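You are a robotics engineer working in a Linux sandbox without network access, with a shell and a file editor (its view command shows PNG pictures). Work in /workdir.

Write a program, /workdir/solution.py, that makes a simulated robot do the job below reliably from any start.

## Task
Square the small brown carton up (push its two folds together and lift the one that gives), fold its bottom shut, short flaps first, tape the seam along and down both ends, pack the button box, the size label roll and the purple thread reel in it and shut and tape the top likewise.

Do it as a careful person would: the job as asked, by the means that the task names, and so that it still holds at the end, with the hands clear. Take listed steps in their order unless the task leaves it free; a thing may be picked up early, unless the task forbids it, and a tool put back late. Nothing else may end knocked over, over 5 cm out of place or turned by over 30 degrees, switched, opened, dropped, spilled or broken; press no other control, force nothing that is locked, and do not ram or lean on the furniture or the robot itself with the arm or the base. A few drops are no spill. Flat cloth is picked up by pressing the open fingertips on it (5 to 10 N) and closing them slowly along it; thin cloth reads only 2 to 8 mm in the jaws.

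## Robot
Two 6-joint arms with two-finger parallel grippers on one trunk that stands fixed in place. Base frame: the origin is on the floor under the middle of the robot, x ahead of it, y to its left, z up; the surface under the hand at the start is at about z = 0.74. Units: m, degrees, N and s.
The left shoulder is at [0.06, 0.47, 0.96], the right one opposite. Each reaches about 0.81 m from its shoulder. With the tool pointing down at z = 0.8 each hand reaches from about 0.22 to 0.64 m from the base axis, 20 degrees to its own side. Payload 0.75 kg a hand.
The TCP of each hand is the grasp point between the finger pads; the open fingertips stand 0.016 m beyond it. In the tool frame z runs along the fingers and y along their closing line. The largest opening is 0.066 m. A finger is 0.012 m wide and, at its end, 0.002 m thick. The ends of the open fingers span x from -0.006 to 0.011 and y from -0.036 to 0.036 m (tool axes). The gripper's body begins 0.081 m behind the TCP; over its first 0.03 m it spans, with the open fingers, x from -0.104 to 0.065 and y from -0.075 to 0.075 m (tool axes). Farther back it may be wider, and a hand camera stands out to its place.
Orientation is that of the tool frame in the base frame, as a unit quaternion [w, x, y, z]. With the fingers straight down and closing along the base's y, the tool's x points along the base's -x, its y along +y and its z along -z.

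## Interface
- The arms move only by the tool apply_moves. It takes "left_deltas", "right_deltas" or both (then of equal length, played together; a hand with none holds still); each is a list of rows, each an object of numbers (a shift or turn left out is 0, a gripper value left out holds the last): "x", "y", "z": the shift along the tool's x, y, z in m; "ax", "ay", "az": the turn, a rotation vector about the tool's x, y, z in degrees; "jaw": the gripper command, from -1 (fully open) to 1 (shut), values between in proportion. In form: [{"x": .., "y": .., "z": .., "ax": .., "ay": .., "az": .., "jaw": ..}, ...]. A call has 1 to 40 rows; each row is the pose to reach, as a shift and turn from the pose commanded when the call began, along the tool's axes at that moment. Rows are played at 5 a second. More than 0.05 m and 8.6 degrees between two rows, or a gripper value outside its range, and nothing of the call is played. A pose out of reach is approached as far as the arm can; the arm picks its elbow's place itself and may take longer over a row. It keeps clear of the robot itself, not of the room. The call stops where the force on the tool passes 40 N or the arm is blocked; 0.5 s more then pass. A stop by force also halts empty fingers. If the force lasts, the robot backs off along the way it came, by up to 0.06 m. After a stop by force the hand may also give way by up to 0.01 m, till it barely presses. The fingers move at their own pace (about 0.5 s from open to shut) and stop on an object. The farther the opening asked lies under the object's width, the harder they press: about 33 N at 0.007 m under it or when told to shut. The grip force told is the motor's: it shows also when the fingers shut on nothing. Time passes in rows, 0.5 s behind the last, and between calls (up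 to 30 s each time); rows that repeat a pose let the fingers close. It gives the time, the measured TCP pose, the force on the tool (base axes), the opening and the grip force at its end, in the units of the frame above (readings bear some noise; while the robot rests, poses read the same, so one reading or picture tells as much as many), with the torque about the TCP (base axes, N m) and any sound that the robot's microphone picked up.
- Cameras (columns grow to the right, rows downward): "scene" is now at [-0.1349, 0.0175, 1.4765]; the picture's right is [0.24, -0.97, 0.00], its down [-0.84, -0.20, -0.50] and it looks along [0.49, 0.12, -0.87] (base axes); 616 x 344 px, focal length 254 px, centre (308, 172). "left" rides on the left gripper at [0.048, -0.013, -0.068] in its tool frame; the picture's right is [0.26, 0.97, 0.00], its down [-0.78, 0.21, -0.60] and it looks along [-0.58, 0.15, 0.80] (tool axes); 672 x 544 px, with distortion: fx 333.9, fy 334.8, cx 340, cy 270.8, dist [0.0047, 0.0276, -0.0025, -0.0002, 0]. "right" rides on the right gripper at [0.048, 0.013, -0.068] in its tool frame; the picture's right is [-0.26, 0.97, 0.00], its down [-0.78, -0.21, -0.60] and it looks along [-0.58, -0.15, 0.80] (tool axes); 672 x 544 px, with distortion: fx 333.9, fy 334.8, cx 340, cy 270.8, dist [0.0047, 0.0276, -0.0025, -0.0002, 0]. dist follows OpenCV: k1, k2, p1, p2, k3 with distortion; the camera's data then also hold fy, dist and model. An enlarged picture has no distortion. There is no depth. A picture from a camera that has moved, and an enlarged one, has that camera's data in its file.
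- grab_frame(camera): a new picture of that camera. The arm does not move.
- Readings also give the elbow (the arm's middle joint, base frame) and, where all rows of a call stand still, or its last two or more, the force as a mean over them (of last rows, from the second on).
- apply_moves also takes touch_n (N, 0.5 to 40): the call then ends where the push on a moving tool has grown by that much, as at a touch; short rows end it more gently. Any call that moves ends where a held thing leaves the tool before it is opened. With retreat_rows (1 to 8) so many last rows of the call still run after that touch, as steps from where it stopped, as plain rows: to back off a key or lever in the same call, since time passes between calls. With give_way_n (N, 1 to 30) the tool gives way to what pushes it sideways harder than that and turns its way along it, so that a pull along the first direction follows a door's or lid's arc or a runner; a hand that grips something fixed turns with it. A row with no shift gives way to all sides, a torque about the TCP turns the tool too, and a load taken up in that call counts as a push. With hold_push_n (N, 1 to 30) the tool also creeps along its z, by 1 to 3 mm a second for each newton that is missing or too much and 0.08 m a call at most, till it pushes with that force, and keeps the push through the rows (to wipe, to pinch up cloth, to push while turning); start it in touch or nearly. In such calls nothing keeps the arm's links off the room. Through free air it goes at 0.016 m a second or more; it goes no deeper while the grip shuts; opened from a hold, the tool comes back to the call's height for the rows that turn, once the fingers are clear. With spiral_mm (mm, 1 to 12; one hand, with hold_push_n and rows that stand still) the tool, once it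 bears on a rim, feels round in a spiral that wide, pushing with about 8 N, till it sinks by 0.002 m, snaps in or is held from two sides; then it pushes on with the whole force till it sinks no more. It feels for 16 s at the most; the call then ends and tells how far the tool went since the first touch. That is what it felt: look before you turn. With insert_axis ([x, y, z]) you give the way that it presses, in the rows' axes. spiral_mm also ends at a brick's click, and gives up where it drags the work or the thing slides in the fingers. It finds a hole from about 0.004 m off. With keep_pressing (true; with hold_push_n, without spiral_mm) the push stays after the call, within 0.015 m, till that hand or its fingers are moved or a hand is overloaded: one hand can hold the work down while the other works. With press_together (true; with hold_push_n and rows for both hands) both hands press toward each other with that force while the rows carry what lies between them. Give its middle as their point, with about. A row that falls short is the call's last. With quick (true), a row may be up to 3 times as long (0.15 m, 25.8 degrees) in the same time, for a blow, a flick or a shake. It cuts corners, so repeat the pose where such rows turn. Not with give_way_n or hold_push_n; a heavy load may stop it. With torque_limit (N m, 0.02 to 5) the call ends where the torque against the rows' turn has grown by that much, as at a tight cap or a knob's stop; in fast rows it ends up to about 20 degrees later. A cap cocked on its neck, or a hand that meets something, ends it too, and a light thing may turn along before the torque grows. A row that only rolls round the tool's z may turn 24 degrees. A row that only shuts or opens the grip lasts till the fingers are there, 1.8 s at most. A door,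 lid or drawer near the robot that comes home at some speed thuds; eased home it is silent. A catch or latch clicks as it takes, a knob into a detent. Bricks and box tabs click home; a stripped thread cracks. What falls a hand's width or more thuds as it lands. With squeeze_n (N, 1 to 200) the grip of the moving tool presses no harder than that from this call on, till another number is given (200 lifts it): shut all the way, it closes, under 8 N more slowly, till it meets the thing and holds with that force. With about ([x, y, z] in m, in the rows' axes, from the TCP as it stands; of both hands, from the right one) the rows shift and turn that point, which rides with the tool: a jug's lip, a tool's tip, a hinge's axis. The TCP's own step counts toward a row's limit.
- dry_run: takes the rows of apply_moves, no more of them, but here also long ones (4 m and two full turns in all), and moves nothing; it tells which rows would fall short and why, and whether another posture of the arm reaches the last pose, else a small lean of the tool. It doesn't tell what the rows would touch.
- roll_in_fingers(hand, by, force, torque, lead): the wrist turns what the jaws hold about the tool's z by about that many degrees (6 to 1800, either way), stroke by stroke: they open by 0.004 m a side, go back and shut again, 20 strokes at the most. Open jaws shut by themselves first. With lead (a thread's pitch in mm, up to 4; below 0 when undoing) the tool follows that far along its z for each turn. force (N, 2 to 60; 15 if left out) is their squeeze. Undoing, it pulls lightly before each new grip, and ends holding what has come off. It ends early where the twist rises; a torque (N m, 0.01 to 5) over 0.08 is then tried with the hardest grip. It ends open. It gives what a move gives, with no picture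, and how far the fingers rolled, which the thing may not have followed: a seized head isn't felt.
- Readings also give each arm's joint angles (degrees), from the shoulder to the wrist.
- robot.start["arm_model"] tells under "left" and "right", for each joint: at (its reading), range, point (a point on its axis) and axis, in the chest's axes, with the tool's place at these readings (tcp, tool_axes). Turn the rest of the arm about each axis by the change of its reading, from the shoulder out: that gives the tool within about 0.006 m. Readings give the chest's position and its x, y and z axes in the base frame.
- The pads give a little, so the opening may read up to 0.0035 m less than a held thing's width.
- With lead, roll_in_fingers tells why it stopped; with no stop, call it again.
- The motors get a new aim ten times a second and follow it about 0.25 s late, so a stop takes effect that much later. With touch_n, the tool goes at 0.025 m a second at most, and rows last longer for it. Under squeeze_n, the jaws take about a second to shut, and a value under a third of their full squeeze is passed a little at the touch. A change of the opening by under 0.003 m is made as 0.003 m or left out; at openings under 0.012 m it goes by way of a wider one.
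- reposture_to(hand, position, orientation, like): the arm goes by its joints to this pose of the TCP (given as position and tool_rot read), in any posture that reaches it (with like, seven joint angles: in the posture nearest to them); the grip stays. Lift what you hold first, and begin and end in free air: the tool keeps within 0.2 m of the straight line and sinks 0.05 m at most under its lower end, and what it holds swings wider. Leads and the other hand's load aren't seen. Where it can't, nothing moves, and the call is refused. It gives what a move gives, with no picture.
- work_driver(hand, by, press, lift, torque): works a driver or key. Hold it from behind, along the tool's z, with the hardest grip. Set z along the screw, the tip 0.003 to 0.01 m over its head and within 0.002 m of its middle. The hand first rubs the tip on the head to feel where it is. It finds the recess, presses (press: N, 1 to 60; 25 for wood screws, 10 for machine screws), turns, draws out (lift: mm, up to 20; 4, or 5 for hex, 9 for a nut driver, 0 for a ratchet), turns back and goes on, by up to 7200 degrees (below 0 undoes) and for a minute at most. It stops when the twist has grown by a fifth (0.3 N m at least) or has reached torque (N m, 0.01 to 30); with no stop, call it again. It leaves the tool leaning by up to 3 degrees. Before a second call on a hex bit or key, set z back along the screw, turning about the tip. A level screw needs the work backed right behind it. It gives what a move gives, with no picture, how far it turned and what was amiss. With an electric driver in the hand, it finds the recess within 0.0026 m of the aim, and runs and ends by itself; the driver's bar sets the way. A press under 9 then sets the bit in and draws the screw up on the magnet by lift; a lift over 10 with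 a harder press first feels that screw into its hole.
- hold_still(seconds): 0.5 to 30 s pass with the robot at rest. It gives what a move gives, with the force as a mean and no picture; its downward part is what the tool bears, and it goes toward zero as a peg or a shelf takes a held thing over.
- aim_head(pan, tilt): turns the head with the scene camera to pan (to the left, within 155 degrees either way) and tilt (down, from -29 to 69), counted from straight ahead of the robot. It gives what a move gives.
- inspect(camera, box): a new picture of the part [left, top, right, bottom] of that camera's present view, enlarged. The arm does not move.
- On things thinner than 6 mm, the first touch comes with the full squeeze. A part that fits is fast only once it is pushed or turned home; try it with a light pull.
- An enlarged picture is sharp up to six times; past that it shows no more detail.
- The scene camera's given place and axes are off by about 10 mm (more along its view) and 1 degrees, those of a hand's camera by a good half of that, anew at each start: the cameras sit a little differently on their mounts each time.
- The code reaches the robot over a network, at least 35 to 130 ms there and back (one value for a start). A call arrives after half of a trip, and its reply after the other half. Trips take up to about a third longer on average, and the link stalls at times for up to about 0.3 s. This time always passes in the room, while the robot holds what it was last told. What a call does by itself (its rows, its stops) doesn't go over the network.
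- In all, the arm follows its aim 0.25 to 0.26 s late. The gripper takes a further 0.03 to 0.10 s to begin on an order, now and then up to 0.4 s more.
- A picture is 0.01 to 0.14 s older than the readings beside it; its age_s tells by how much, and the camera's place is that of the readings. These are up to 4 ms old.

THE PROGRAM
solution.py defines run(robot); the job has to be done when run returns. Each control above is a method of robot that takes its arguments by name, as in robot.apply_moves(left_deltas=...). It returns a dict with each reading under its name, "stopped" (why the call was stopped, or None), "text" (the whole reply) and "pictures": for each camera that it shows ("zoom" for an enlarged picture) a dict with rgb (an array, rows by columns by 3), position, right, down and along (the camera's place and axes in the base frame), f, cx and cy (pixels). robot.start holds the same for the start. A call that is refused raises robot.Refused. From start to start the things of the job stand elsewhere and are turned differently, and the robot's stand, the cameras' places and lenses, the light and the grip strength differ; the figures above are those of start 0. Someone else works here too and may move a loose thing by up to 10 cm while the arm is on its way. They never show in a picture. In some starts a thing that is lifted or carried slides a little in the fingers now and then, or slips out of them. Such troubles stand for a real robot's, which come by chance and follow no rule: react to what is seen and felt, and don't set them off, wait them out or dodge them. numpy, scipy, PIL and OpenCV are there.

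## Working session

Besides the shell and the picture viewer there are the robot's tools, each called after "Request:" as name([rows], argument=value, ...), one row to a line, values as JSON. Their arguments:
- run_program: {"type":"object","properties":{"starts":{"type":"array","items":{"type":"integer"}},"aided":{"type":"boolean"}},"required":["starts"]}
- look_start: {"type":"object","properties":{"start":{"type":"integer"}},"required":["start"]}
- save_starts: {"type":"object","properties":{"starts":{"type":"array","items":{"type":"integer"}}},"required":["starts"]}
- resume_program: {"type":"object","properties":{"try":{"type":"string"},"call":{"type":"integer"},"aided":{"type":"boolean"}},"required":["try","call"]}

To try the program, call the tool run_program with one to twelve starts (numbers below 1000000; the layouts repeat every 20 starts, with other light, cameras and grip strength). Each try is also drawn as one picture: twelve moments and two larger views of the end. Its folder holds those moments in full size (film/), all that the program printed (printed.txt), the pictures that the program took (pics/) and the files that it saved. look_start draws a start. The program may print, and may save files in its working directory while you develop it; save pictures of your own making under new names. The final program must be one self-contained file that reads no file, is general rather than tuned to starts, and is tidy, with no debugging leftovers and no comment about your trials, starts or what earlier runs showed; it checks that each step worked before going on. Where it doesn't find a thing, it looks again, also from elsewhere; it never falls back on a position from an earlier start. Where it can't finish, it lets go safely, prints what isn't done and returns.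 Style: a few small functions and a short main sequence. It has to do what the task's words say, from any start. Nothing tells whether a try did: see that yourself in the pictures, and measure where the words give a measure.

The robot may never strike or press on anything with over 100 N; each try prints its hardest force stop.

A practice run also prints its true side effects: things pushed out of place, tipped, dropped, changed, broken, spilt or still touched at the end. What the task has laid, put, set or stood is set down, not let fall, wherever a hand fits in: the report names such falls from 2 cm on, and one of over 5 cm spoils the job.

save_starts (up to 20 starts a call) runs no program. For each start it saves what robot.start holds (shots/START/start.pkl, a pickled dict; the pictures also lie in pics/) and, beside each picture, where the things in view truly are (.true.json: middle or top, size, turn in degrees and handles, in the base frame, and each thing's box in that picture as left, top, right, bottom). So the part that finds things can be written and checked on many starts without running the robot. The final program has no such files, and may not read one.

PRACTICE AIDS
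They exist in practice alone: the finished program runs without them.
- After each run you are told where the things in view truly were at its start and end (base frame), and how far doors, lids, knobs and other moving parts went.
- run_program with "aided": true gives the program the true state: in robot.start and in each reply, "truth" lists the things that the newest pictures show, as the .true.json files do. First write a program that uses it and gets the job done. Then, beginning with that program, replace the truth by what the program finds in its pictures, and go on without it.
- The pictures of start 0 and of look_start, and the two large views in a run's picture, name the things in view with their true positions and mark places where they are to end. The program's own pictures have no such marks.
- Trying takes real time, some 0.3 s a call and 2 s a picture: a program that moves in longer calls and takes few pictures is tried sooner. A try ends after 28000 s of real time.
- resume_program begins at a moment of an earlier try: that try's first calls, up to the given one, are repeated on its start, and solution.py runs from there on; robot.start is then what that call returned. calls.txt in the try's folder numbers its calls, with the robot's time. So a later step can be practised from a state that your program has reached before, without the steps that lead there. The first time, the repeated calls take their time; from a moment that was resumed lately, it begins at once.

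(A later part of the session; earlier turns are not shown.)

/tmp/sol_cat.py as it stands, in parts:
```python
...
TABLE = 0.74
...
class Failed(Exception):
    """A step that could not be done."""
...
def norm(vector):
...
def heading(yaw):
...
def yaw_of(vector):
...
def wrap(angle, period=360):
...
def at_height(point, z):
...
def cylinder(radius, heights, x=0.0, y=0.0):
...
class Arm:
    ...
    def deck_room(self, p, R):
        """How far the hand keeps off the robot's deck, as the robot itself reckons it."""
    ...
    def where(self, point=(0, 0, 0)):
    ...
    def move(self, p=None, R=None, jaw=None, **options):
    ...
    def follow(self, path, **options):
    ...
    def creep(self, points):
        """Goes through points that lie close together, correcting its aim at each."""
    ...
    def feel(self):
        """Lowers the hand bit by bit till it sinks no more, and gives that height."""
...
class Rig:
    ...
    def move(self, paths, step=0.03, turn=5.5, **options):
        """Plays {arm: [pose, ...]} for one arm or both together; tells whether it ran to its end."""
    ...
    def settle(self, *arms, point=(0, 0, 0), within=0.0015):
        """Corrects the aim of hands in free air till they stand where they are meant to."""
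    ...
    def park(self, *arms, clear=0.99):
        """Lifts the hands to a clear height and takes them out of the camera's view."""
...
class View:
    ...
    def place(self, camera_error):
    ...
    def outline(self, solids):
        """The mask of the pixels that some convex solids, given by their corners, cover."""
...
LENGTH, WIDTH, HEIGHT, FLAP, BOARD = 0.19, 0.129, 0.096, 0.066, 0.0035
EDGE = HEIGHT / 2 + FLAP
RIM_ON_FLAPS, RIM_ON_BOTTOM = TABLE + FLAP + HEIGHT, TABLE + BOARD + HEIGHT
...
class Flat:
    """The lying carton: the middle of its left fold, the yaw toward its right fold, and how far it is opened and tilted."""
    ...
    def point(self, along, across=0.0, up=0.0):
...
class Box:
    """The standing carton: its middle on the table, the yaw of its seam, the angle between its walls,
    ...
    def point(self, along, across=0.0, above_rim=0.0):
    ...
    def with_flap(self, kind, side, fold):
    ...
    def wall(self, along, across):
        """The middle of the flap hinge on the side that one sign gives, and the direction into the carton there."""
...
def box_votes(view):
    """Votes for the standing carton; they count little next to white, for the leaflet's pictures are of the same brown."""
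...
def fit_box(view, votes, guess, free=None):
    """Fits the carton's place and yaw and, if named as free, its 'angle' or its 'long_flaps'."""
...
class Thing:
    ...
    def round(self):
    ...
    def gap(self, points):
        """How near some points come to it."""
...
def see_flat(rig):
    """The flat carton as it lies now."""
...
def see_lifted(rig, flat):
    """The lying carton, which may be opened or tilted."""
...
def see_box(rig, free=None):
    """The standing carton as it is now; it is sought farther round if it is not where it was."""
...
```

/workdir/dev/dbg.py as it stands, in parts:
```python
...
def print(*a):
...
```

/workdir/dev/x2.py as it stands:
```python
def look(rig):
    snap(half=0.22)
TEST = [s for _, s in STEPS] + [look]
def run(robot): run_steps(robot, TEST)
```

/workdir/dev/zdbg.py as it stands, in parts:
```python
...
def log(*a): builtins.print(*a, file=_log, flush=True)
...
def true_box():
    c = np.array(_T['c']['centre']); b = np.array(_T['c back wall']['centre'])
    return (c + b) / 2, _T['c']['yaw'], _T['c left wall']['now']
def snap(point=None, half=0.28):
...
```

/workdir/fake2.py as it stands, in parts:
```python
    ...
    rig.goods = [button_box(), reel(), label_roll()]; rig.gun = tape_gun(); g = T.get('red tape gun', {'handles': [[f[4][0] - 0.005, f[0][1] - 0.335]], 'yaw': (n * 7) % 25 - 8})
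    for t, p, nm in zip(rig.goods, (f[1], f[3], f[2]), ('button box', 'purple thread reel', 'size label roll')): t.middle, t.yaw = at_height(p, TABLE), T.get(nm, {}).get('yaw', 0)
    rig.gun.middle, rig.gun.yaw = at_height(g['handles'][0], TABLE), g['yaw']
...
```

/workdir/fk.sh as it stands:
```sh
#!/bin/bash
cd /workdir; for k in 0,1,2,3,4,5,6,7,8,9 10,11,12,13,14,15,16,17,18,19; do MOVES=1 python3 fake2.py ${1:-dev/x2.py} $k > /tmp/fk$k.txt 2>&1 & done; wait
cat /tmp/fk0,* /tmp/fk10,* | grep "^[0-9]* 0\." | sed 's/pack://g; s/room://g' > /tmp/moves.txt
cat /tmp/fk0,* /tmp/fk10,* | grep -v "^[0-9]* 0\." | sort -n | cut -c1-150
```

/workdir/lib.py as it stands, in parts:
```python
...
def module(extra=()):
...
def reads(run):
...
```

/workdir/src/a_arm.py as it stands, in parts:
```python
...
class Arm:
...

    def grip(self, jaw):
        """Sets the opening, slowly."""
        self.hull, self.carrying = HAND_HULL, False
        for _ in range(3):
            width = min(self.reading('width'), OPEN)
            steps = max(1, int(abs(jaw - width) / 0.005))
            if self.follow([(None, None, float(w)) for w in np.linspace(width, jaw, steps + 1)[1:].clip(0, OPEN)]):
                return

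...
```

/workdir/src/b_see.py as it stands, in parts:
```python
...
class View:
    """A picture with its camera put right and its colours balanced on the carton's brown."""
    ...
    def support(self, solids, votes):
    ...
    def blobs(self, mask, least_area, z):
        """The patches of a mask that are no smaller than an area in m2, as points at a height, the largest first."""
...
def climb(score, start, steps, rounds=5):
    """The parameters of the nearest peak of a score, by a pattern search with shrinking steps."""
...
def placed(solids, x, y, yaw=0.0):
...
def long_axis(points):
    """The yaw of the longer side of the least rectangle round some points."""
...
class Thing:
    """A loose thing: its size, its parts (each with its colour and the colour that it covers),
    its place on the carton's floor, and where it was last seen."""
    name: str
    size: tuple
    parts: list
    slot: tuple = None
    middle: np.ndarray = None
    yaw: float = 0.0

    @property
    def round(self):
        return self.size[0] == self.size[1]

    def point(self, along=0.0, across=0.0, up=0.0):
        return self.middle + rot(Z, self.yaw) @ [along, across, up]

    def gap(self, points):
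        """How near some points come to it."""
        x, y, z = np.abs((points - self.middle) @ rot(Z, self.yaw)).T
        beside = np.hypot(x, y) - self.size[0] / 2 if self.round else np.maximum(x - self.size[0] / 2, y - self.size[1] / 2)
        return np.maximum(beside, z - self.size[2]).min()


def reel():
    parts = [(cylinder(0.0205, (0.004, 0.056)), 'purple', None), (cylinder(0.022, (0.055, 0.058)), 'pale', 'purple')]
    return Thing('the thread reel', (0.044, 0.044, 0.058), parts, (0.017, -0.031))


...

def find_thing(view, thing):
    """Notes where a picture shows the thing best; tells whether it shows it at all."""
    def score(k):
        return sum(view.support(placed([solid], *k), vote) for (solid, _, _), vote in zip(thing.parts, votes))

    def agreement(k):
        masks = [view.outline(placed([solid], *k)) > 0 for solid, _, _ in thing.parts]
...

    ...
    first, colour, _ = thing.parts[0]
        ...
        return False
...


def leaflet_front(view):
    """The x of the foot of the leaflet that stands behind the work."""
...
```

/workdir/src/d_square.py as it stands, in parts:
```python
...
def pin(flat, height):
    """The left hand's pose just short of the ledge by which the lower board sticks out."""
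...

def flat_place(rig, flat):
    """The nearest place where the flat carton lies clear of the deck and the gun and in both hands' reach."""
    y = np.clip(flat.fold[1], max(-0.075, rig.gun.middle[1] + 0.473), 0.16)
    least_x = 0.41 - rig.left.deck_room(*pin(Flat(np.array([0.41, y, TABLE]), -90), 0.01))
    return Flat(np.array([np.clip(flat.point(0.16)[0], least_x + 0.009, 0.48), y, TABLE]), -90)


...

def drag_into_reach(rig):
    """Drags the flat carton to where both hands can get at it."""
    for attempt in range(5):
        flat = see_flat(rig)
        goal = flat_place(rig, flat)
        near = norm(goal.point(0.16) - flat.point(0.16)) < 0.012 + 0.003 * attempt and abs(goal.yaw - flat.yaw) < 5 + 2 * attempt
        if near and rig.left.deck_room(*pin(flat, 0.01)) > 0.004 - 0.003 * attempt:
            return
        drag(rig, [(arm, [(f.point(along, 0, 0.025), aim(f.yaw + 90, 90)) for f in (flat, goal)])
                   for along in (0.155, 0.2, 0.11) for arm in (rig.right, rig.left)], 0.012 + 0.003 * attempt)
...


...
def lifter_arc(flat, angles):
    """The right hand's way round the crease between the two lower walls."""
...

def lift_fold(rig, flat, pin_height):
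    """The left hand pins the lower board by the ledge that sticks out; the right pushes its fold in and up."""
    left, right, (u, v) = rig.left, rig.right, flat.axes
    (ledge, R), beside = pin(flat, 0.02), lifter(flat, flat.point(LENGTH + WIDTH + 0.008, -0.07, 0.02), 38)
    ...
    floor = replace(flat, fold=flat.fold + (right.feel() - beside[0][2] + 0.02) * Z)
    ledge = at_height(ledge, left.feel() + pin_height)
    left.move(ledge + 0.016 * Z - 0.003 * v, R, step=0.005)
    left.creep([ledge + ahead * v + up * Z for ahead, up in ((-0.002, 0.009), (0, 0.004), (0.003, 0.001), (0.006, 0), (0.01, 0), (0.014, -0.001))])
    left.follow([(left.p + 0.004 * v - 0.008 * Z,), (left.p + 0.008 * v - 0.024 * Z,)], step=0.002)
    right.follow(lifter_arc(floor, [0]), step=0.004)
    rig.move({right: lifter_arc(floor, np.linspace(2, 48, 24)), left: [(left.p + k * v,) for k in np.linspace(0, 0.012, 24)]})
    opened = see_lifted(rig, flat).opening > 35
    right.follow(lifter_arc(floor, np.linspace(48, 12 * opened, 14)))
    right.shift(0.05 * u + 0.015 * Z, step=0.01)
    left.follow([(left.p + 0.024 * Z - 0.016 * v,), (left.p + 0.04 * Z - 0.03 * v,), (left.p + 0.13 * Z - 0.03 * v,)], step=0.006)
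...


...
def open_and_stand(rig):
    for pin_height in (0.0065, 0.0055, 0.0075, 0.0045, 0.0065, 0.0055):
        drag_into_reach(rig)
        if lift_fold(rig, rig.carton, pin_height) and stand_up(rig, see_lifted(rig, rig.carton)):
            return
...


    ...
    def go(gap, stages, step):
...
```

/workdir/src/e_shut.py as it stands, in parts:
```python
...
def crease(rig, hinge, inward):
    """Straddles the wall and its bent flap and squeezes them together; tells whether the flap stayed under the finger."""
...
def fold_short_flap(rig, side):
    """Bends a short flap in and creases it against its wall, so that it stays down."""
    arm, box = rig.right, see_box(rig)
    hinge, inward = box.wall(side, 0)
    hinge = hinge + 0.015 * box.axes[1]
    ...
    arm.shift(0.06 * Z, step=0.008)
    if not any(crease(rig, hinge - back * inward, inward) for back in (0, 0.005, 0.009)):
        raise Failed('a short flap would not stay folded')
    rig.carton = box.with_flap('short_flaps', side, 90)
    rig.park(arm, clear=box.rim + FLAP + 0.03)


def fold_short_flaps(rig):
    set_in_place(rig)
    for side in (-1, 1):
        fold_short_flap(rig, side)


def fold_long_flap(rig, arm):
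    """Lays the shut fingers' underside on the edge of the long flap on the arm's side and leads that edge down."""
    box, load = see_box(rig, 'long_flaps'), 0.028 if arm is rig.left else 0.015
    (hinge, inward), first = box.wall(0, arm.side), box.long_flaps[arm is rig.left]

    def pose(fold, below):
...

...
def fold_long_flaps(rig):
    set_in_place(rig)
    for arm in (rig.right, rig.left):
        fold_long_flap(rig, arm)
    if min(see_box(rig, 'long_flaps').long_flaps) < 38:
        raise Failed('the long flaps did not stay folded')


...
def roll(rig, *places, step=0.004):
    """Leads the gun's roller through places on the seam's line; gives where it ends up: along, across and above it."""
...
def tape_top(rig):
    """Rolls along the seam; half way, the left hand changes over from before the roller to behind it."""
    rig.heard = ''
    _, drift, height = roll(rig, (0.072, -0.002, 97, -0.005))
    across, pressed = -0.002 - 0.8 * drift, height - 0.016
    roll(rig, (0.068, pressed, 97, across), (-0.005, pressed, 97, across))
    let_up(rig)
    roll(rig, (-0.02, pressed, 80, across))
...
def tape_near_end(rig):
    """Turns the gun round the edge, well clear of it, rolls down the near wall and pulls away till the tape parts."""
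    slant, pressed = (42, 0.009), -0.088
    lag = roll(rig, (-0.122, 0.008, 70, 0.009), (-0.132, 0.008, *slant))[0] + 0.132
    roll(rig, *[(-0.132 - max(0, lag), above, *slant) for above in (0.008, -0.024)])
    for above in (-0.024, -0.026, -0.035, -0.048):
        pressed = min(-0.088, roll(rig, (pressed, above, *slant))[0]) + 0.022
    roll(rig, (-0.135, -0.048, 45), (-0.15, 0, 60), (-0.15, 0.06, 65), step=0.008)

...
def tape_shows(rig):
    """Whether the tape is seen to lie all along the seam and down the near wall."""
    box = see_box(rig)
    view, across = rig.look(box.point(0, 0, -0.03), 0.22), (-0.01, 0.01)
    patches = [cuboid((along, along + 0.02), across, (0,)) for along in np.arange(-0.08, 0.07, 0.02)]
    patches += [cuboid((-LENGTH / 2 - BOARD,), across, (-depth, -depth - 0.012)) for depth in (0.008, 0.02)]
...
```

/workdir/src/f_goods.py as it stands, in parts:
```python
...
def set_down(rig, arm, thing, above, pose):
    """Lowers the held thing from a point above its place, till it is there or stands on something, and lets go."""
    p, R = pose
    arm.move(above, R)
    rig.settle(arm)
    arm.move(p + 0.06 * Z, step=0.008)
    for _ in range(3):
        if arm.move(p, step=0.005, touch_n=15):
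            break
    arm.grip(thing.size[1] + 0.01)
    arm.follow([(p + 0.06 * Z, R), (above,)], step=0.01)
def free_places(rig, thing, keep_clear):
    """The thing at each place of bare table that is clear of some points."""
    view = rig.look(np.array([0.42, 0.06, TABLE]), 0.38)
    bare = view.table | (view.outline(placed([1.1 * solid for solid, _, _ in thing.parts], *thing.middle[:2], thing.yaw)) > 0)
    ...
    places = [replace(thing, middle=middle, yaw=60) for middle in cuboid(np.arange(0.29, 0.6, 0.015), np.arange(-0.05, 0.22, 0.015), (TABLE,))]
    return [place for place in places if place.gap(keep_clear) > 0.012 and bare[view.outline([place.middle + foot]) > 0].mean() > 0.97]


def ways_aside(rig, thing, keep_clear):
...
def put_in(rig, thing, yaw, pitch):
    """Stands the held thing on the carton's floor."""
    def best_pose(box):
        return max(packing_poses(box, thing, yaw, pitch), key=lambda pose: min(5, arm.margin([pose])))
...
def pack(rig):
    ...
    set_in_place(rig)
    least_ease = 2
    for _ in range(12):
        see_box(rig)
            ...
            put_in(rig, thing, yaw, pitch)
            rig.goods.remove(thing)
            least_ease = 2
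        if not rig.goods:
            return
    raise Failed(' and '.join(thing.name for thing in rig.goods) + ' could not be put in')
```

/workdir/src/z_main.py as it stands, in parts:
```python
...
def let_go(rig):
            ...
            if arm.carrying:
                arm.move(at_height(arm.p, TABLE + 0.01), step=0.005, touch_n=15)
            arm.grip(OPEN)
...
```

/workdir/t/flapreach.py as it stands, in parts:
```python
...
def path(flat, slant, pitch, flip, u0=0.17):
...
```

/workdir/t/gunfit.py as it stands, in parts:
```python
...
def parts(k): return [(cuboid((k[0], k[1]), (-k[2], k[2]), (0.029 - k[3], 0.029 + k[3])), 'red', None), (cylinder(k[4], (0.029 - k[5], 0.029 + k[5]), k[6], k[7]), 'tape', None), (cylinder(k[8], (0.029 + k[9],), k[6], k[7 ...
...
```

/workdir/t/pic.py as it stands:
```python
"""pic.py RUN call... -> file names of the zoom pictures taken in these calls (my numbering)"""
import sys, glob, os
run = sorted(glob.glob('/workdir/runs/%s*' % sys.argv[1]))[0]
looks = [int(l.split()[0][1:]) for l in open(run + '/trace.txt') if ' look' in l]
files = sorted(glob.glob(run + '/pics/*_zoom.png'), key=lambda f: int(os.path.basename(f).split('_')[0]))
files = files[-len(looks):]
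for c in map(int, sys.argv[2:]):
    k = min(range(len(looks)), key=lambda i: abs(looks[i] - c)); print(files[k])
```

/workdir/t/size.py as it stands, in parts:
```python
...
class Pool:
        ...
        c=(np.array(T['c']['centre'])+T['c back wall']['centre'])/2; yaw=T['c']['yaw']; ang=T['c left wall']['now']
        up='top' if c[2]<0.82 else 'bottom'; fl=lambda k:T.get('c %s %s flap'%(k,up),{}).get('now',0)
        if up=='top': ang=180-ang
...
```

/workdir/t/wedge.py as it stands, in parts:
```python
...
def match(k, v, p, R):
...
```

```bash
cd /workdir && python3 - <<'EOF'
import re
def sub(f, a, b):
    s = open(f).read(); assert s.count(a) == 1, (f, a, s.count(a)); open(f, 'w').write(s.replace(a, b))
D = 'src/d_square.py'
sub(D, '''def flat_place(rig, flat):
    """The nearest place where the flat carton lies clear of the deck and the gun and in both hands' reach."""
    y = np.clip(flat.fold[1], max(-0.075, rig.gun.middle[1] + 0.473), 0.16)
    least_x = 0.41 - rig.left.deck_room(*pin(Flat(np.array([0.41, y, TABLE]), -90), 0.01))
    return Flat(np.array([np.clip(flat.point(0.16)[0], least_x + 0.009, 0.48), y, TABLE]), -90)
''', '''def flat_place(rig, flat, spare=0.0):
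    """The nearest place where the flat carton lies clear of the deck and the gun and in both hands' reach."""
    y = np.clip(flat.fold[1], max(-0.075, rig.gun.middle[1] + 0.473), 0.16)
    least_x = 0.41 - rig.left.deck_room(*pin(Flat(np.array([0.41, y, TABLE]), -90), 0.01))
    least_x += np.clip(rig.back - EDGE - least_x, 0.009, 0.018) + spare
    return Flat(np.array([np.clip(flat.point(0.16)[0], least_x, 0.48), y, TABLE]), -90)
''')
sub(D, '''def drag_into_reach(rig):
    """Drags the flat carton to where both hands can get at it."""
    for attempt in range(5):
        flat = see_flat(rig)
        goal = flat_place(rig, flat)
        near = norm(goal.point(0.16) - flat.point(0.16)) < 0.012 + 0.003 * attempt and abs(goal.yaw - flat.yaw) < 5 + 2 * attempt
        if near and rig.left.deck_room(*pin(flat, 0.01)) > 0.004 - 0.003 * attempt:
            return
''', '''def drag_into_reach(rig, spare):
    """Drags the flat carton to where both hands can get at it."""
    for attempt in range(5):
        flat = see_flat(rig)
        goal = flat_place(rig, flat, spare)
        near = norm(goal.point(0.16) - flat.point(0.16)) < 0.012 + 0.003 * attempt and abs(goal.yaw - flat.yaw) < 5 + 2 * attempt
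        room, meant = (rig.left.deck_room(*pin(place, 0.01)) for place in (flat, goal))
        if near and room > min(meant, 0.018 + spare) - 0.006 - 0.002 * attempt:
            return
''')
sub(D, '''def lift_fold(rig, flat, pin_height):
    """The left hand pins the lower board by the ledge that sticks out; the right pushes its fold in and up."""
''', '''def pin_ledge(arm, v, height):
    """Sets the fingertips on the ledge, from a height over the table, and presses; tells whether they got there."""
    start, R = arm.p, arm.R
    ledge = at_height(start, arm.feel() + height)
    arm.move(ledge + 0.016 * Z - 0.003 * v, R, step=0.005)
    arm.creep([ledge + ahead * v + up * Z for ahead, up in ((-0.002, 0.009), (0, 0.004), (0.003, 0.001), (0.006, 0), (0.01, 0), (0.014, -0.001))])
    if arm.where()[2] > ledge[2] + 0.005:
        return False
    arm.follow([(arm.p + 0.004 * v - 0.008 * Z,), (arm.p + 0.008 * v - 0.024 * Z,)], step=0.002)
    return True


def lift_fold(rig, flat, pin_height):
    """The left hand pins the lower board by the ledge that sticks out; the right pushes its fold in and up."""
''')
sub(D, '''    ledge = at_height(ledge, left.feel() + pin_height)
    left.move(ledge + 0.016 * Z - 0.003 * v, R, step=0.005)
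    left.creep([ledge + ahead * v + up * Z for ahead, up in ((-0.002, 0.009), (0, 0.004), (0.003, 0.001), (0.006, 0), (0.01, 0), (0.014, -0.001))])
    left.follow([(left.p + 0.004 * v - 0.008 * Z,), (left.p + 0.008 * v - 0.024 * Z,)], step=0.002)
    right.follow(lifter_arc(floor, [0]), step=0.004)
    rig.move({right: lifter_arc(floor, np.linspace(2, 48, 24)), left: [(left.p + k * v,) for k in np.linspace(0, 0.012, 24)]})
    opened = see_lifted(rig, flat).opening > 35
    right.follow(lifter_arc(floor, np.linspace(48, 12 * opened, 14)))
''', '''    opened = False
    if pin_ledge(left, v, pin_height):
        right.follow(lifter_arc(floor, [0]), step=0.004)
        rig.move({right: lifter_arc(floor, np.linspace(2, 48, 24)), left: [(left.p + k * v,) for k in np.linspace(0, 0.012, 24)]})
        opened = see_lifted(rig, flat).opening > 35
        right.follow(lifter_arc(floor, np.linspace(48, 12, 14)))
''')
sub(D, '''    for pin_height in (0.0065, 0.0055, 0.0075, 0.0045, 0.0065, 0.0055):
        drag_into_reach(rig)
''', '''    for attempt, pin_height in enumerate((0.0065, 0.0055, 0.0075, 0.0045, 0.0065, 0.0055)):
        drag_into_reach(rig, min(0.004 * attempt, 0.012))
''')
E = 'src/e_shut.py'
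sub(E, '''    """Bends a short flap in and creases it against its wall, so that it stays down."""
    arm, box = rig.right, see_box(rig)
''', '''    """Bends a short flap in and creases it against its wall; tells whether it stays down."""
    arm, box = rig.right, see_box(rig)
''')
sub(E, '''    if not any(crease(rig, hinge - back * inward, inward) for back in (0, 0.005, 0.009)):
        raise Failed('a short flap would not stay folded')
    rig.carton = box.with_flap('short_flaps', side, 90)
    rig.park(arm, clear=box.rim + FLAP + 0.03)
''', '''    creased = any(crease(rig, hinge - back * inward, inward) for back in (0, 0.005, 0.009))
    rig.carton = box.with_flap('short_flaps', side, 90 if creased else 60)
    rig.park(arm, clear=box.rim + FLAP + 0.03)
    return creased
''')
sub(E, '''    for side in (-1, 1):
        fold_short_flap(rig, side)
''', '''    for side in (-1, 1):
        if not any(fold_short_flap(rig, side) for _ in range(3)):
            raise Failed('a short flap would not stay folded')
''')
sub(E, '''def fold_long_flap(rig, arm):
    """Lays the shut fingers' underside on the edge of the long flap on the arm's side and leads that edge down."""
    box, load = see_box(rig, 'long_flaps'), 0.028 if arm is rig.left else 0.015
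    (hinge, inward), first = box.wall(0, arm.side), box.long_flaps[arm is rig.left]
''', '''def fold_long_flap(rig, arm, first):
    """Lays the shut fingers' underside on the edge of the long flap on the arm's side and leads that edge down."""
    box, load = rig.carton, 0.028 if arm is rig.left else 0.015
    hinge, inward = box.wall(0, arm.side)
''')
sub(E, '''    for arm in (rig.right, rig.left):
        fold_long_flap(rig, arm)
    if min(see_box(rig, 'long_flaps').long_flaps) < 38:
        raise Failed('the long flaps did not stay folded')
''', '''    for _ in range(6):
        standing = [(arm, fold) for arm, fold in zip((rig.right, rig.left), see_box(rig, 'long_flaps').long_flaps) if fold < 36]
        if not standing:
            return
        arm, fold = standing[0]
        fold_long_flap(rig, arm, max(0, fold))
    raise Failed('the long flaps did not stay folded')
''')
sub(E, '''    """Turns the gun round the edge, well clear of it, rolls down the near wall and pulls away till the tape parts."""
    slant, pressed = (42, 0.009), -0.088
''', '''    """Turns the gun round the edge, rolls down the near wall, harder till the tape is heard, and pulls away till it parts."""
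    slant, pressed, load = (42, 0.009), -0.088, 0.022
''')
sub(E, '''    for above in (-0.024, -0.026, -0.035, -0.048):
        pressed = min(-0.088, roll(rig, (pressed, above, *slant))[0]) + 0.022
''', '''    rig.heard = ''
    for above in (-0.023, -0.024, -0.026, -0.03, -0.038, -0.048):
        pressed = min(-0.085, roll(rig, (pressed, above, *slant))[0]) + load
        load = min(0.031, load + 0.003 * ('rip' not in rig.heard))
''')
F = 'src/f_goods.py'
sub(F, '''    """Lowers the held thing from a point above its place, till it is there or stands on something, and lets go."""
    p, R = pose
    arm.move(above, R)
    rig.settle(arm)
    arm.move(p + 0.06 * Z, step=0.008)
    for _ in range(3):
        if arm.move(p, step=0.005, touch_n=15):
            break
''', '''    """Lowers the held thing from a point above its place, a little to one side where it catches on something, and lets go."""
    p, R = pose
    arm.move(above, R)
    rig.settle(arm)
    for aside in [0 * X] + [0.01 * heading(yaw_of(R[:, 1]) + turn) for turn in (0, 180, 90, 270)]:
        arm.move(at_height(p + aside, min(arm.p[2] + 0.02, p[2] + 0.06)), R, step=0.008)
        any(arm.move(p + aside, R, step=0.005, touch_n=15) for _ in range(3))
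        if arm.where()[2] < p[2] + 0.019:
            break
''')
sub(F, '''    """The thing at each place of bare table that is clear of some points."""
''', '''    """The thing at each place of bare table that is clear of the other goods and of some points."""
''')
sub(F, '''    return [place for place in places if place.gap(keep_clear) > 0.012 and bare[view.outline([place.middle + foot]) > 0].mean() > 0.97]
''', '''    return [place for place in places if place.gap(keep_clear) > 0.012 and bare[view.outline([place.middle + foot]) > 0].mean() > 0.97
            and all(other.gap(cylinder(0, (TABLE,), *place.middle[:2])) > 0.6 * thing.size[0] + 0.008 for other in rig.goods if other is not thing)]
''')
EOF
grep -n "Failed\|reel" runs/091_start13/log.txt | head; python3 t/pic.py 091_start13 72 73 74 550 551 552 553 554 555 556
```

```text
9:    the thread reel (393 -40) 84 err (2 3)
14:    the thread reel (339 46) -1 err (28 12)
90:FAILED Failed('the thread reel was not found') locate:809 < g:1692 < pack:1572 < run_steps:1684
/workdir/runs/091_start13/pics/087_zoom.png
/workdir/runs/091_start13/pics/087_zoom.png
/workdir/runs/091_start13/pics/088_zoom.png
/workdir/runs/091_start13/pics/609_zoom.png
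/workdir/runs/091_start13/pics/609_zoom.png
/workdir/runs/091_start13/pics/609_zoom.png
/workdir/runs/091_start13/pics/612_zoom.png
/workdir/runs/091_start13/pics/612_zoom.png
/workdir/runs/091_start13/pics/612_zoom.png
/workdir/runs/091_start13/pics/615_zoom.png
```

```bash
cd /workdir && python3 - <<'EOF'
def sub(f, a, b):
    s = open(f).read(); assert s.count(a) == 1, (f, a, s.count(a)); open(f, 'w').write(s.replace(a, b))
F = 'src/f_goods.py'
sub(F, "other.gap(cylinder(0, (TABLE,), *place.middle[:2]))", "other.gap(place.middle)")
sub(F, "        any(arm.move(p + aside, R, step=0.005, touch_n=15) for _ in range(3))\n", "        arm.lower(p + aside)\n")
sub('src/a_arm.py', '''    def grip(self, jaw):
''', '''    def lower(self, p):
        """Goes down to a point or till it meets something; the joints' friction may feel the same, but not three times."""
        for _ in range(3):
            if self.move(p, step=0.005, touch_n=15):
                return

    def grip(self, jaw):
''')
sub('src/z_main.py', "arm.move(at_height(arm.p, TABLE + 0.01), step=0.005, touch_n=15)", "arm.lower(at_height(arm.p, TABLE + 0.01))")
EOF
for d in runs/0{82,87,89,91}*; do echo -n "$(basename $d): "; grep -B1 "grip[0-9]*<set_down" $d/trace.txt | grep "<put_in" | sed 's/.*|R \(([^)]*)\) e\(([^)]*)\).* w\([0-9]*\).*/w\3 \1e\2/' | tr '\n' ' '; echo; done; python3 mont.py 2 1 runs/091_start13/pics/088_zoom.png $(ls runs/091_start13/pics/*_zoom.png | tail -5)
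```

```text
082_start21: w48 (400 -143 771)e(-1 0 3) w47 (342 -103 778)e(-2 2 1) w41 (352 -186 794)e(0 -2 2) 
082_start25: 
082_start27: 
082_start33: 
087_start42: 
087_start44: w48 (404 -107 772)e(0 -1 4) w47 (346 -67 775)e(0 0 -1) w42 (352 -146 794)e(-3 1 2) 
087_start45: w48 (331 -125 778)e(-1 0 2) w48 (396 -157 777)e(3 1 10) w40 (345 -207 797)e(-2 1 2) 
087_start47: 
087_start48: w48 (404 -137 774)e(2 1 7) w41 (350 -187 795)e(-2 -4 1) w47 (338 -100 773)e(-2 2 3) 
087_start53: 
089_start1: w48 (389 -138 769)e(0 0 2) w47 (331 -99 779)e(-1 0 3) w41 (342 -180 799)e(4 -2 7) 
089_start12: w42 (393 -163 795)e(-3 -2 3) w48 (445 -120 774)e(-2 -2 4) w47 (391 -75 801)e(2 7 26) 
089_start13: 
089_start2: 
089_start5: w48 (395 -150 776)e(2 3 9) w40 (346 -202 796)e(0 -1 1) w48 (333 -122 781)e(1 -2 5) 
089_start7: 
091_start10: w48 (335 -64 778)e(0 1 3) w48 (392 -101 771)e(-1 -1 4) w39 (341 -143 792)e(-1 -2 0) 
091_start12: 
091_start13: 
091_start6: w40 (399 -163 794)e(-4 -3 0) w47 (391 -80 774)e(-1 0 4) w48 (452 -117 773)e(1 0 6) 
091_start7: w48 (396 -65 774)e(0 1 5) w41 (396 -148 794)e(-3 -3 2) w48 (451 -108 771)e(-2 0 4) 
091_start9: w48 (350 -68 778)e(-2 0 2) w41 (357 -147 793)e(-1 0 1) w48 (409 -108 771)e(1 -1 4) 
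```

View /tmp/m.png

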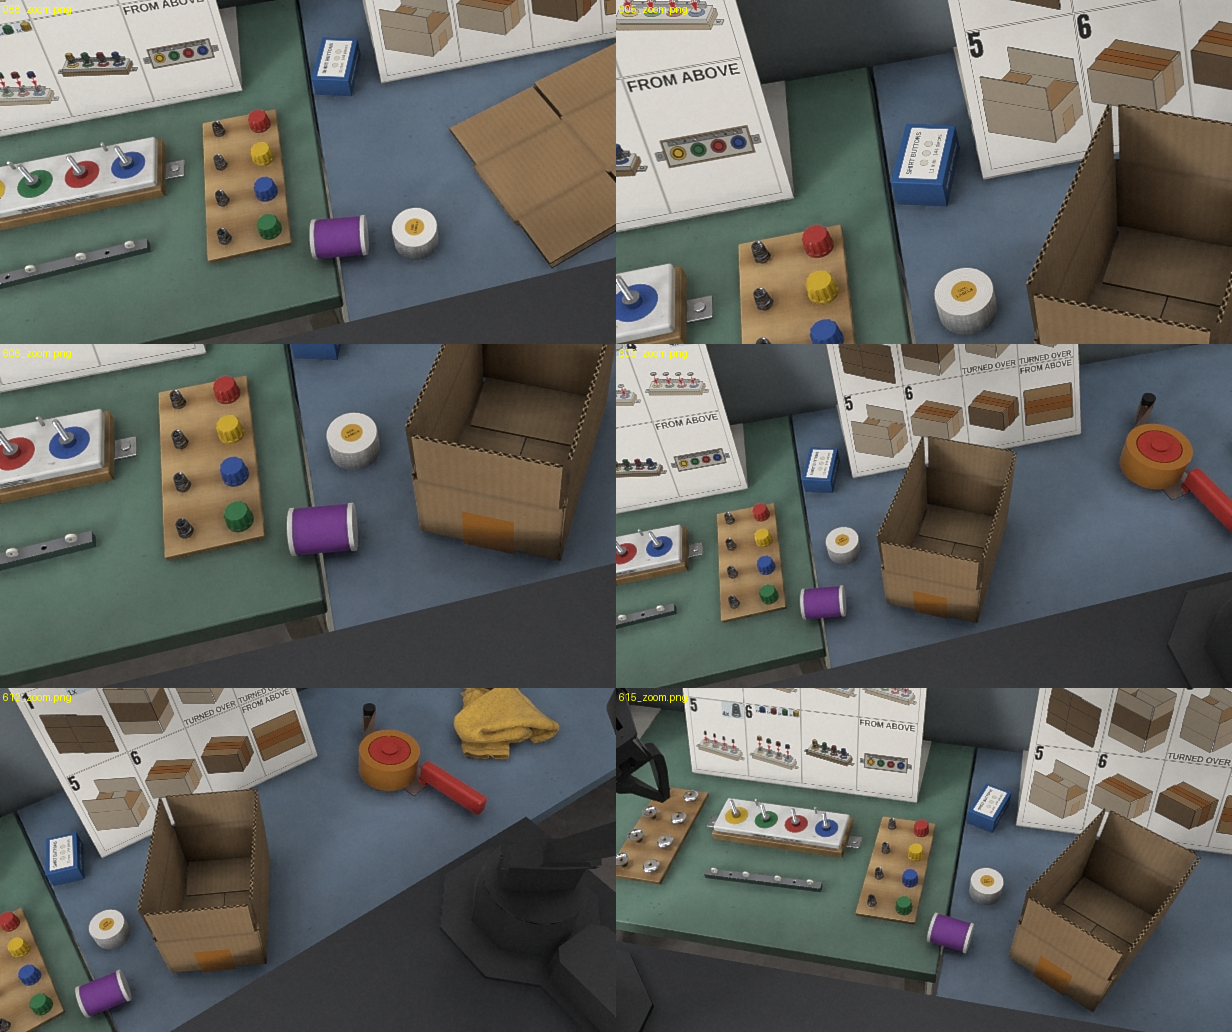

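```bash
cd /workdir && python3 - <<'EOF'
def sub(f, a, b):
    s = open(f).read(); assert s.count(a) == 1, (f, a, s.count(a)); open(f, 'w').write(s.replace(a, b))
B = 'src/b_see.py'
sub('src/f_goods.py', "p[2] + 0.019", "p[2] + 0.014")
sub(B, '''    """A loose thing: its size, its parts (each with its colour and the colour that it covers),
    its place on the carton's floor, and where it was last seen."""
    name: str
    size: tuple
    parts: list
    slot: tuple = None
    middle: np.ndarray = None
    yaw: float = 0.0
''', '''    """A loose thing: its size, its parts (each with its colour and the colour that it covers), its place
    on the carton's floor, where it was last seen, and the size and parts that it has once it has toppled."""
    name: str
    size: tuple
    parts: list
    slot: tuple = None
    middle: np.ndarray = None
    yaw: float = 0.0
    toppled: tuple = None
''')
sub(B, '''    return Thing('the thread reel', (0.044, 0.044, 0.058), parts, (0.017, -0.031))
''', '''    lying = [(cylinder(0.0205, (-0.025, 0.025))[:, ::-1] + 0.022 * Z, 'purple', None)]
    return Thing('the thread reel', (0.044, 0.044, 0.058), parts, (0.017, -0.031), toppled=((0.058, 0.044, 0.03), lying))
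''')
s = open(B).read()
i, j = s.index('def find_thing'), s.index('def leaflet_front')
s = s[:i] + '''def fit_parts(view, parts):
    """How well a picture shows a thing's parts where it shows them best, and the x, y and yaw there."""
    def score(k):
        return sum(view.support(placed([solid], *k), vote) for (solid, _, _), vote in zip(parts, votes))

    def agreement(k):
        masks = [view.outline(placed([solid], *k)) > 0 for solid, _, _ in parts]
        covered = sum((mask for mask, part in zip(masks, parts) if part[2]), 0 * masks[0]) > 0
        shown = [mask if under else mask & ~covered for mask, (_, _, under) in zip(masks, parts)]
        return min((mask & view.masks[part[1]]).sum() / max(1, mask.sum()) for mask, part in zip(shown, parts))

    votes = [view.votes(view.masks[colour]) - (view.votes(view.masks[under]) if under else 0) for _, colour, under in parts]
    first, colour, _ = parts[0]
    fits = [climb(score, [*points.mean(0)[:2], wrap(long_axis(points), 180) + turn], [0.005, 0.005, 4])
            for points in view.blobs(view.masks[colour], 1.2e-4, TABLE + first[:, 2].mean())[:12] for turn in (0, 180)]
    return max(((agreement(k), *k) for k in fits), default=(0, 0, 0, 0))


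def find_thing(view, thing):
    """Notes where a picture shows the thing, and whether it has toppled; tells whether it shows it at all."""
    fit = fit_parts(view, thing.parts)
    if thing.toppled and (lying := fit_parts(view, thing.toppled[1]))[0] > max(0.85, fit[0] + 0.15):
        fit, (thing.size, thing.parts) = lying, thing.toppled
    if fit[0] < 0.45:
        return False
    thing.middle, thing.yaw = at_height(fit[1:], TABLE), fit[3]
    return True


''' + s[j:]
open(B, 'w').write(s)
EOF
cat > t/reel.py <<'EOF'
import sys,re; sys.path.insert(0,'/workdir')
from lib import *
S=module(); globals().update(vars(S))
for run in sum((sorted(glob.glob('/workdir/runs/'+a+'*')) for a in sys.argv[1:]),[]):
    R=reads(run); pics=sorted(glob.glob(run+'/pics/*_zoom.png'), key=lambda f:int(f.split('/')[-1].split('_')[0])); ins=[n for n in R if R[n][2]=='inspect']
    out=[]
    for l in open(run+'/trace.txt'):
        if not re.search('locate|has_moved|overview',l) or 'look' not in l: continue
        n=int(l.split()[0][1:]); r,T,name,ce,cg,lo,ro=R[n]
        if n<36: continue
        v=View(load(pics[ins.index(n)]),ce,cg); t=reel(); a=fit_parts(v,t.parts); b=fit_parts(v,t.toppled[1]); c=T['purple thread reel']
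        if max(a[0],b[0])<0.4 or c['centre'][2]>0.775: continue
        ly=c['tilt']>45; f=b if ly else a
        out.append('%s%.2f/%.2f%s'%('L' if ly else '',a[0],b[0],'(%d %d y%.0f)'%(*(1000*(np.array(f[1:3])-c['centre'][:2])),f[3]) if ly else ''))
    print(run[14:],' '.join(out))
EOF
python3 t/reel.py 091 089_start13 087_start53
```

```text
091_start10 0.83/0.46 0.91/0.51 0.90/0.50 0.91/0.51 0.89/0.50 0.90/0.50 0.90/0.50 0.40/0.39 0.91/0.50 0.91/0.50 0.91/0.51 0.86/0.38 0.88/0.38 0.88/0.38
091_start12 0.85/0.46 0.00/0.77 0.91/0.49 0.91/0.49 0.91/0.49 0.90/0.47 0.89/0.46 0.91/0.47 0.84/0.49 0.84/0.49
091_start13 0.82/0.42 0.89/0.47 0.88/0.46 0.87/0.46 0.87/0.46 L0.50/0.72(1 3 y166) L0.48/0.72(1 3 y186) L0.54/0.72(0 1 y172) L0.40/0.72(1 3 y166) L0.39/0.71(-2 3 y186) L0.36/0.72(-5 2 y186) L0.34/0.72(-1 5 y182)
091_start6 0.85/0.45 0.92/0.48 0.93/0.49 0.93/0.49 0.92/0.48 0.92/0.49 0.93/0.49 0.80/0.49
091_start7 0.88/0.54 0.94/0.57 0.94/0.57 0.95/0.57 0.94/0.57 0.94/0.58 0.94/0.57 0.94/0.57 0.94/0.57 0.94/0.58 0.91/0.42 0.91/0.42 0.92/0.43 0.71/0.42
091_start9 0.86/0.49 0.00/0.82 0.92/0.53 0.92/0.52 0.00/0.85 0.92/0.53 0.92/0.53 0.00/0.83 0.00/0.87 0.92/0.53 0.92/0.53 0.92/0.53 0.92/0.53 0.92/0.53 0.90/0.42 0.91/0.42 0.91/0.48 0.90/0.42
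089_start13 0.81/0.42 0.89/0.47 0.88/0.46 0.87/0.46 0.87/0.46 L0.53/0.72(0 4 y184) L0.50/0.71(-1 5 y189) L0.50/0.72(3 3 y166) L0.50/0.71(0 2 y173) L0.56/0.72(4 4 y166)
087_start53 0.86/0.47 0.86/0.39 0.85/0.38 0.87/0.39
```

```bash
cd /workdir && python3 - <<'EOF'
def sub(f, a, b):
    s = open(f).read(); assert s.count(a) == 1, (f, a, s.count(a)); open(f, 'w').write(s.replace(a, b))
B = 'src/b_see.py'
sub(B, "where it was last seen, and the size and parts that it has once it has toppled.", "where it was last seen, and its size and parts in its other posture, if it may topple.")
sub(B, "    toppled: tuple = None\n", "    other_posture: tuple = None\n")
sub(B, "toppled=((0.058", "other_posture=((0.058")
sub(B, '''    if thing.toppled and (lying := fit_parts(view, thing.toppled[1]))[0] > max(0.85, fit[0] + 0.15):
        fit, (thing.size, thing.parts) = lying, thing.toppled
''', '''    if thing.other_posture and (other := fit_parts(view, thing.other_posture[1]))[0] > max(0.78, fit[0] + 0.15):
        fit, (thing.size, thing.parts), thing.other_posture = other, thing.other_posture, (thing.size, thing.parts)
''')
sub(B, "for turn in (0, 180)]\n    return max(((agreement", "for turn in (0, 90, 180, 270)]\n    return max(((agreement")
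sub('t/reel.py', "t.toppled[1]", "t.other_posture[1]")
EOF
python3 t/reel.py 091_start13 091_start9 089_start13; python3 - <<'EOF'
import sys; sys.path.insert(0,'/workdir'); from lib import *
L=reads('/workdir/runs/091_start13')
for n in (74, 550): print(L[n][1]['purple thread reel'])
EOF
```

```text
091_start13 0.82/0.42 0.89/0.61 0.88/0.46 0.87/0.46 0.87/0.46 L0.50/0.88(3 3 y264) L0.48/0.84(1 0 y261) L0.54/0.89(2 1 y265) L0.40/0.88(3 3 y264) L0.39/0.85(2 3 y272) L0.36/0.85(1 0 y267) L0.34/0.87(3 5 y270)
091_start9 0.86/0.56 0.00/0.95 0.92/0.61 0.92/0.61 0.00/0.95 0.92/0.61 0.92/0.61 0.00/0.95 0.00/0.95 0.92/0.61 0.92/0.61 0.92/0.61 0.92/0.61 0.92/0.61 0.90/0.42 0.91/0.42 0.91/0.56 0.90/0.42
089_start13 0.81/0.42 0.89/0.59 0.88/0.46 0.87/0.46 0.87/0.46 L0.53/0.87(3 3 y266) L0.50/0.82(2 0 y261) L0.50/0.88(4 3 y265) L0.50/0.87(3 4 y264) L0.56/0.87(3 3 y267)
{'name': 'purple thread reel', 'centre': [0.311, 0.034, 0.762], 'size': [0.044, 0.044, 0.058], 'yaw': 171.0, 'tilt': 90, 'foot_top_z': [0.731, 0.793]}
{'name': 'purple thread reel', 'centre': [0.311, 0.034, 0.762], 'size': [0.044, 0.044, 0.058], 'yaw': 171.0, 'tilt': 90, 'foot_top_z': [0.731, 0.793]}
```

```bash
cd /workdir && cat > t/box3.py <<'EOF'
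import sys,re; sys.path.insert(0,'/workdir')
from lib import *
from multiprocessing import Pool
S=module(); globals().update(vars(S))
def one(run):
    rng=np.random.default_rng(0); R=reads(run); rows=[]
    pics=sorted(glob.glob(run+'/pics/*_zoom.png'), key=lambda f:int(f.split('/')[-1].split('_')[0])); ins=[n for n in R if R[n][2]=='inspect']
    for l in open(run+'/trace.txt'):
        if 'see_box' not in l: continue
        n=int(l.split()[0][1:]); r,T,name,ce,cg,lo,ro=R[n]
        v=View(load(pics[ins.index(n)]),ce,cg)
        c=(np.array(T['c']['centre'])+T['c back wall']['centre'])/2; yaw=T['c']['yaw']; ang=T['c left wall']['now']
        if ang<60: continue
        up='top' if c[2]<0.82 else 'bottom'; fl=lambda k:T.get('c %s %s flap'%(k,up),{}).get('now',0)
        if up=='top': ang=180-ang
        sh=(fl('left'),fl('right')); lg=(fl('front'),fl('back'))
        if abs(wrap(yaw+33))>90: yaw-=180; sh=sh[::-1]; lg=lg[::-1]
        if up=='top': lg=lg[::-1]
        if min(sh)<60: continue
        g=Box(at_height(c,TABLE)+[*rng.normal(0,.008,2),0],yaw+rng.normal(0,4),ang,RIM_ON_FLAPS if up=='bottom' else RIM_ON_BOTTOM,tuple(55*(30<k<70)+90*(k>=70) for k in lg),tuple(90*(k>60) for k in sh))
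        row=[]
        for votes in (box_votes(v), box_votes(v)*~v.tape):
            f=fit_box(v,votes,g,'long_flaps'); row.append([*(1000*(f.middle-c)[:2]),f.yaw-yaw,*(np.array(f.long_flaps)-lg)])
        rows.append((run[14:],n,np.round(lg),np.array(row)))
    return rows
runs=sum((sorted(glob.glob('/workdir/runs/'+a+'*')) for a in sys.argv[1:]),[])
for rows in Pool(4).map(one,runs):
    if not rows: continue
    E=np.array([r[3] for r in rows]); up=np.array([max(r[2])<70 for r in rows])
    print(rows[0][0],len(rows),'sd',E[:,0,:3].std(0).round(1),E[:,1,:3].std(0).round(1),'flaps max',np.abs(E[up,0,3:]).max(0).round(),np.abs(E[up,1,3:]).max(0).round())
EOF
nproc; time python3 t/box3.py 091 089_start1 089_start5 089_start7 087_start44 087_start48
```

```text
2Traceback (most recent call last):
  File "/workdir/t/box3.py", line 27, in <module>
    for rows in Pool(4).map(one,runs):
                ~~~~~~~~~~~^^^^^^^^^^
    return self._map_async(func, iterable, mapstar, chunksize).get()
           ~~~~~~~~~~~~~~~~~~~~~~~~~~~~~~~~~~~~~~~~~~~~~~~~~~~~~~~^^
    raise self._value
    put(task)
    ~~~^^^^^^
    self._send_bytes(_ForkingPickler.dumps(obj))
                     ~~~~~~~~~~~~~~~~~~~~~^^^^^
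    cls(buf, protocol).dump(obj)
    ~~~~~~~~~~~~~~~~~~~~~~~^^^^^
_pickle.PicklingError: Can't pickle <function one at 0x7fd48715e840>: attribute lookup one on sol failed

real	0m0.471s
user	0m0.612s
sys	0m0.058s
```

```bash
cd /workdir && sed -i 's/Pool(4).map(one,runs)/map(one,runs)/' t/box3.py && time python3 t/box3.py 091 089_start1 089_start5 089_start7 087_start44 087_start48
```

```text
091_start10 18 sd [0.8 0.4 0.3] [0.9 0.3 0.3] flaps max [36. 30.] [36. 30.]
091_start13 18 sd [1.5 0.5 0.3] [1.4 0.5 0.3] flaps max [21.  3.] [21.  3.]
091_start6 17 sd [0.9 0.4 0.3] [0.9 0.4 0.3] flaps max [15. 32.] [17. 30.]
091_start7 27 sd [0.9 0.4 0.4] [0.8 0.4 0.3] flaps max [13.  9.] [12.  9.]
091_start9 19 sd [1.2 0.7 0.4] [1.3 0.6 0.4] flaps max [46. 16.] [44. 30.]
089_start1 32 sd [1.3 0.8 0.4] [1.3 0.8 0.4] flaps max [42. 16.] [42. 10.]
089_start12 34 sd [1.4 0.5 0.3] [1.4 0.5 0.3] flaps max [20. 10.] [11. 12.]
089_start13 30 sd [1.6 1.  0.5] [1.6 1.  0.5] flaps max [20. 30.] [20. 30.]
089_start5 14 sd [1.5 0.4 0.4] [1.6 0.4 0.4] flaps max [36.  7.] [36.  6.]
089_start7 29 sd [0.5 0.4 0.3] [0.5 0.4 0.4] flaps max [22. 20.] [22. 20.]
087_start44 18 sd [0.8 0.4 0.3] [0.7 0.4 0.3] flaps max [21.  2.] [21.  2.]
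087_start48 16 sd [1.  0.2 0.2] [1.  0.2 0.2] flaps max [19.  5.] [19.  5.]
real	1m27.078s
user	1m26.247s
sys	0m0.750s
```

```bash
cd /workdir && cat > t/flaps.py <<'EOF'
import sys,re; sys.path.insert(0,'/workdir')
from lib import *
for run in sum((sorted(glob.glob('/workdir/runs/'+a+'*')) for a in sys.argv[1:]),[]):
    R=reads(run); who={int(l.split()[0][1:]):l for l in open(run+'/trace.txt') if 'ROLLER at' not in l}; out=[]; step=''
    for l in open(run+'/log.txt'):
        if l.startswith('=='): step=l.split()[2]
        m=re.match(r'\s+box #(\d+).*flaps \[(.*?)\]',l)
        if not m or step not in('fold_long_flaps',): continue
        n=int(m.group(1)); T=R[n][1]; f=[float(x) for x in m.group(2).split()]
        if m.group(2)=='0. 0.': continue
        c=(np.array(T['c']['centre'])+T['c back wall']['centre'])/2; yaw=T['c']['yaw']
        up='top' if c[2]<0.82 else 'bottom'; fl=lambda k:T.get('c %s %s flap'%(k,up),{}).get('now',0)
        lg=(fl('front'),fl('back'))
        if abs((yaw+33+180)%360-180)>90: lg=lg[::-1]
        if up=='top': lg=lg[::-1]
        out.append('%d,%d>%d,%d'%(*lg,*f))
    if out: print(run[14:],'  '.join(out))
EOF
python3 t/flaps.py 087 089 091
```

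```text
087_start44 0,-1>-1,-2  53,-1>50,-2  48,53>45,52  1,1>1,2  52,1>53,2  46,52>47,51
087_start45 0,-1>-1,-2  53,-1>44,-1  48,53>41,41  0,-1>-1,-2  53,-1>51,-2  47,53>45,52
087_start48 0,0>0,-1  53,0>50,-1  53,53>51,48  0,1>1,0  53,1>50,0  48,53>45,51
087_start53 0,-1>-1,0  53,0>48,0  48,53>45,51
089_start1 0,-1>-2,0  53,-1>50,0  42,53>40,48  0,-1>0,0  53,-1>54,0  47,53>47,51
089_start12 0,-1>-2,-1  53,-1>51,-1  48,53>46,52  0,1>0,1  53,1>51,1  47,53>44,52
089_start13 0,0>0,0  53,0>49,0  48,53>45,52
089_start2 0,-1>-2,-1  53,-1>53,0  47,53>46,53
089_start5 0,-1>-1,-2  53,-1>45,-2  48,53>42,47
089_start7 0,1>0,0  53,1>50,0  50,53>46,59
091_start10 0,-1>-1,-1  53,-1>49,-1  47,53>45,52  0,-1>0,-1  53,0>50,-1  43,53>41,51
091_start13 0,0>-1,-1  53,0>49,0  43,53>41,50
091_start6 0,0>-1,0  53,0>48,1  49,53>46,51  0,0>2,-2  53,0>50,-1  47,53>44,51
091_start7 0,-1>0,-3  53,-1>51,-3  45,53>44,58  0,0>-33,-2  1,0>2,-1  1,53>0,43
091_start9 0,-1>-1,0  53,-1>52,0  42,53>40,52  0,0>0,-1  53,0>50,0  42,53>40,51
```

```bash
cd /workdir && python3 - <<'EOF'
def sub(f, a, b):
    s = open(f).read(); assert s.count(a) == 1, (f, a, s.count(a)); open(f, 'w').write(s.replace(a, b))
F = 'src/f_goods.py'
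sub('src/e_shut.py', "if fold < 36]", "if fold < 34]")
sub(F, '''    """Stands the held thing on the carton's floor."""
''', '''    """Stands the held thing on the carton's floor; once it is over the opening, it can only end up inside."""
''')
sub(F, '''    box = see_box(rig)
    p, R = best_pose(box)
''', '''    rig.goods.remove(thing)
    box = see_box(rig)
    p, R = best_pose(box)
''')
sub(F, '''            rig.goods.remove(thing)
            least_ease = 2
''', '''            least_ease = 2
''')
EOF
./fk.sh 2>&1 | cut -c1-170 | tail -50
```

```text
park                 L reach          -5 lay 13 @L reach | lays 13 lines L reach
t=1266
t=1278
3make_room           L reach          -1 lay 14 @1562 | lays 14 lines 1562
4open_and_stand      L button box      1 lay 19 @953 | lays 17,19 lines 953,969,973
4open_and_stand      L button box    -16 lay 1 @969 | lays 1,4,5,6,9 lines 950,953,969,973
4open_and_stand      L q2              2 lay 13 @953 | lays 12,13 lines 950,953,969,973
4open_and_stand      L reach         -12 lay 12 @969 | lays 12,13 lines 953,969
4open_and_stand      L table           2 lay 7 @953 | lays 0,1,2,3,4,5,6,7,8,9 lines 953,969
4open_and_stand      L table           3 lay 19 @953 | lays 10,11,13,14,15,16,17,18,19 lines 953,969
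4open_and_stand      R button box      5 lay 7 @911 | lays 7 lines 911,913
4open_and_stand      R gun             6 lay 7 @965 | lays 7 lines 965
7fold_long_flaps     R BOX            11 lay 15 @P1234 | lays 10,13,15,16 lines P1234
7fold_long_flaps     R BOX            11 lay 2 @P1234 | lays 1,2,3,4,5,8 lines P1234
8tape                R BOX             6 lay 7 @T1307 | lays 7 lines T1307
9turn_over           L thread reel     3 lay 14 @1130 | lays 14,16,17 lines 1130
10pack               L leaflet       -22 lay 8 @1513 | lays 1,4,7,8 lines 1513,1515,1516
10pack               L leaflet       -58 lay 13 @1513 | lays 10,11,13 lines 1511,1513,1515,1516,1562,T1563
10pack               L q2              3 lay 8 @1513 | lays 8 lines 1513,1515
10pack               L reach          -0 lay 19 @1562 | lays 19 lines 1562
10pack               L reach          -1 lay 8 @1562 | lays 8 lines 1562
10pack               R reach         -32 lay 3 @1597 | lays 0,1,2,3,4,5,6,7,8,9 lines 1597,T1510
10pack               R reach         -37 lay 14 @1597 | lays 10,11,12,13,14,15,16,17,18,19 lines 1511,1597
12fold_long_flaps    R BOX            11 lay 13 @P1234 | lays 10,13,15,16 lines P1234
12fold_long_flaps    R BOX            11 lay 5 @P1234 | lays 1,2,3,4,5,8 lines P1234
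13tape               L q2              2 lay 17 @1366 | lays 11,12,13,14,17,19 lines 1366,1384
13tape               L q2              2 lay 5 @1366 | lays 5,6 lines 1366,1384
13tape               L reach          -5 lay 12 @1366 | lays 11,12,13,14,17,19 lines 1366
13tape               L reach         -11 lay 6 @1366 | lays 5,6 lines 1366
13tape               R BOX             6 lay 7 @T1307 | lays 7 lines T1307
13tape               R deck           -4 lay 10 @1734 | lays 10,13,15,16 lines 1734
13tape               R deck           -4 lay 4 @1734 | lays 1,2,3,4,5,8 lines 1734
```

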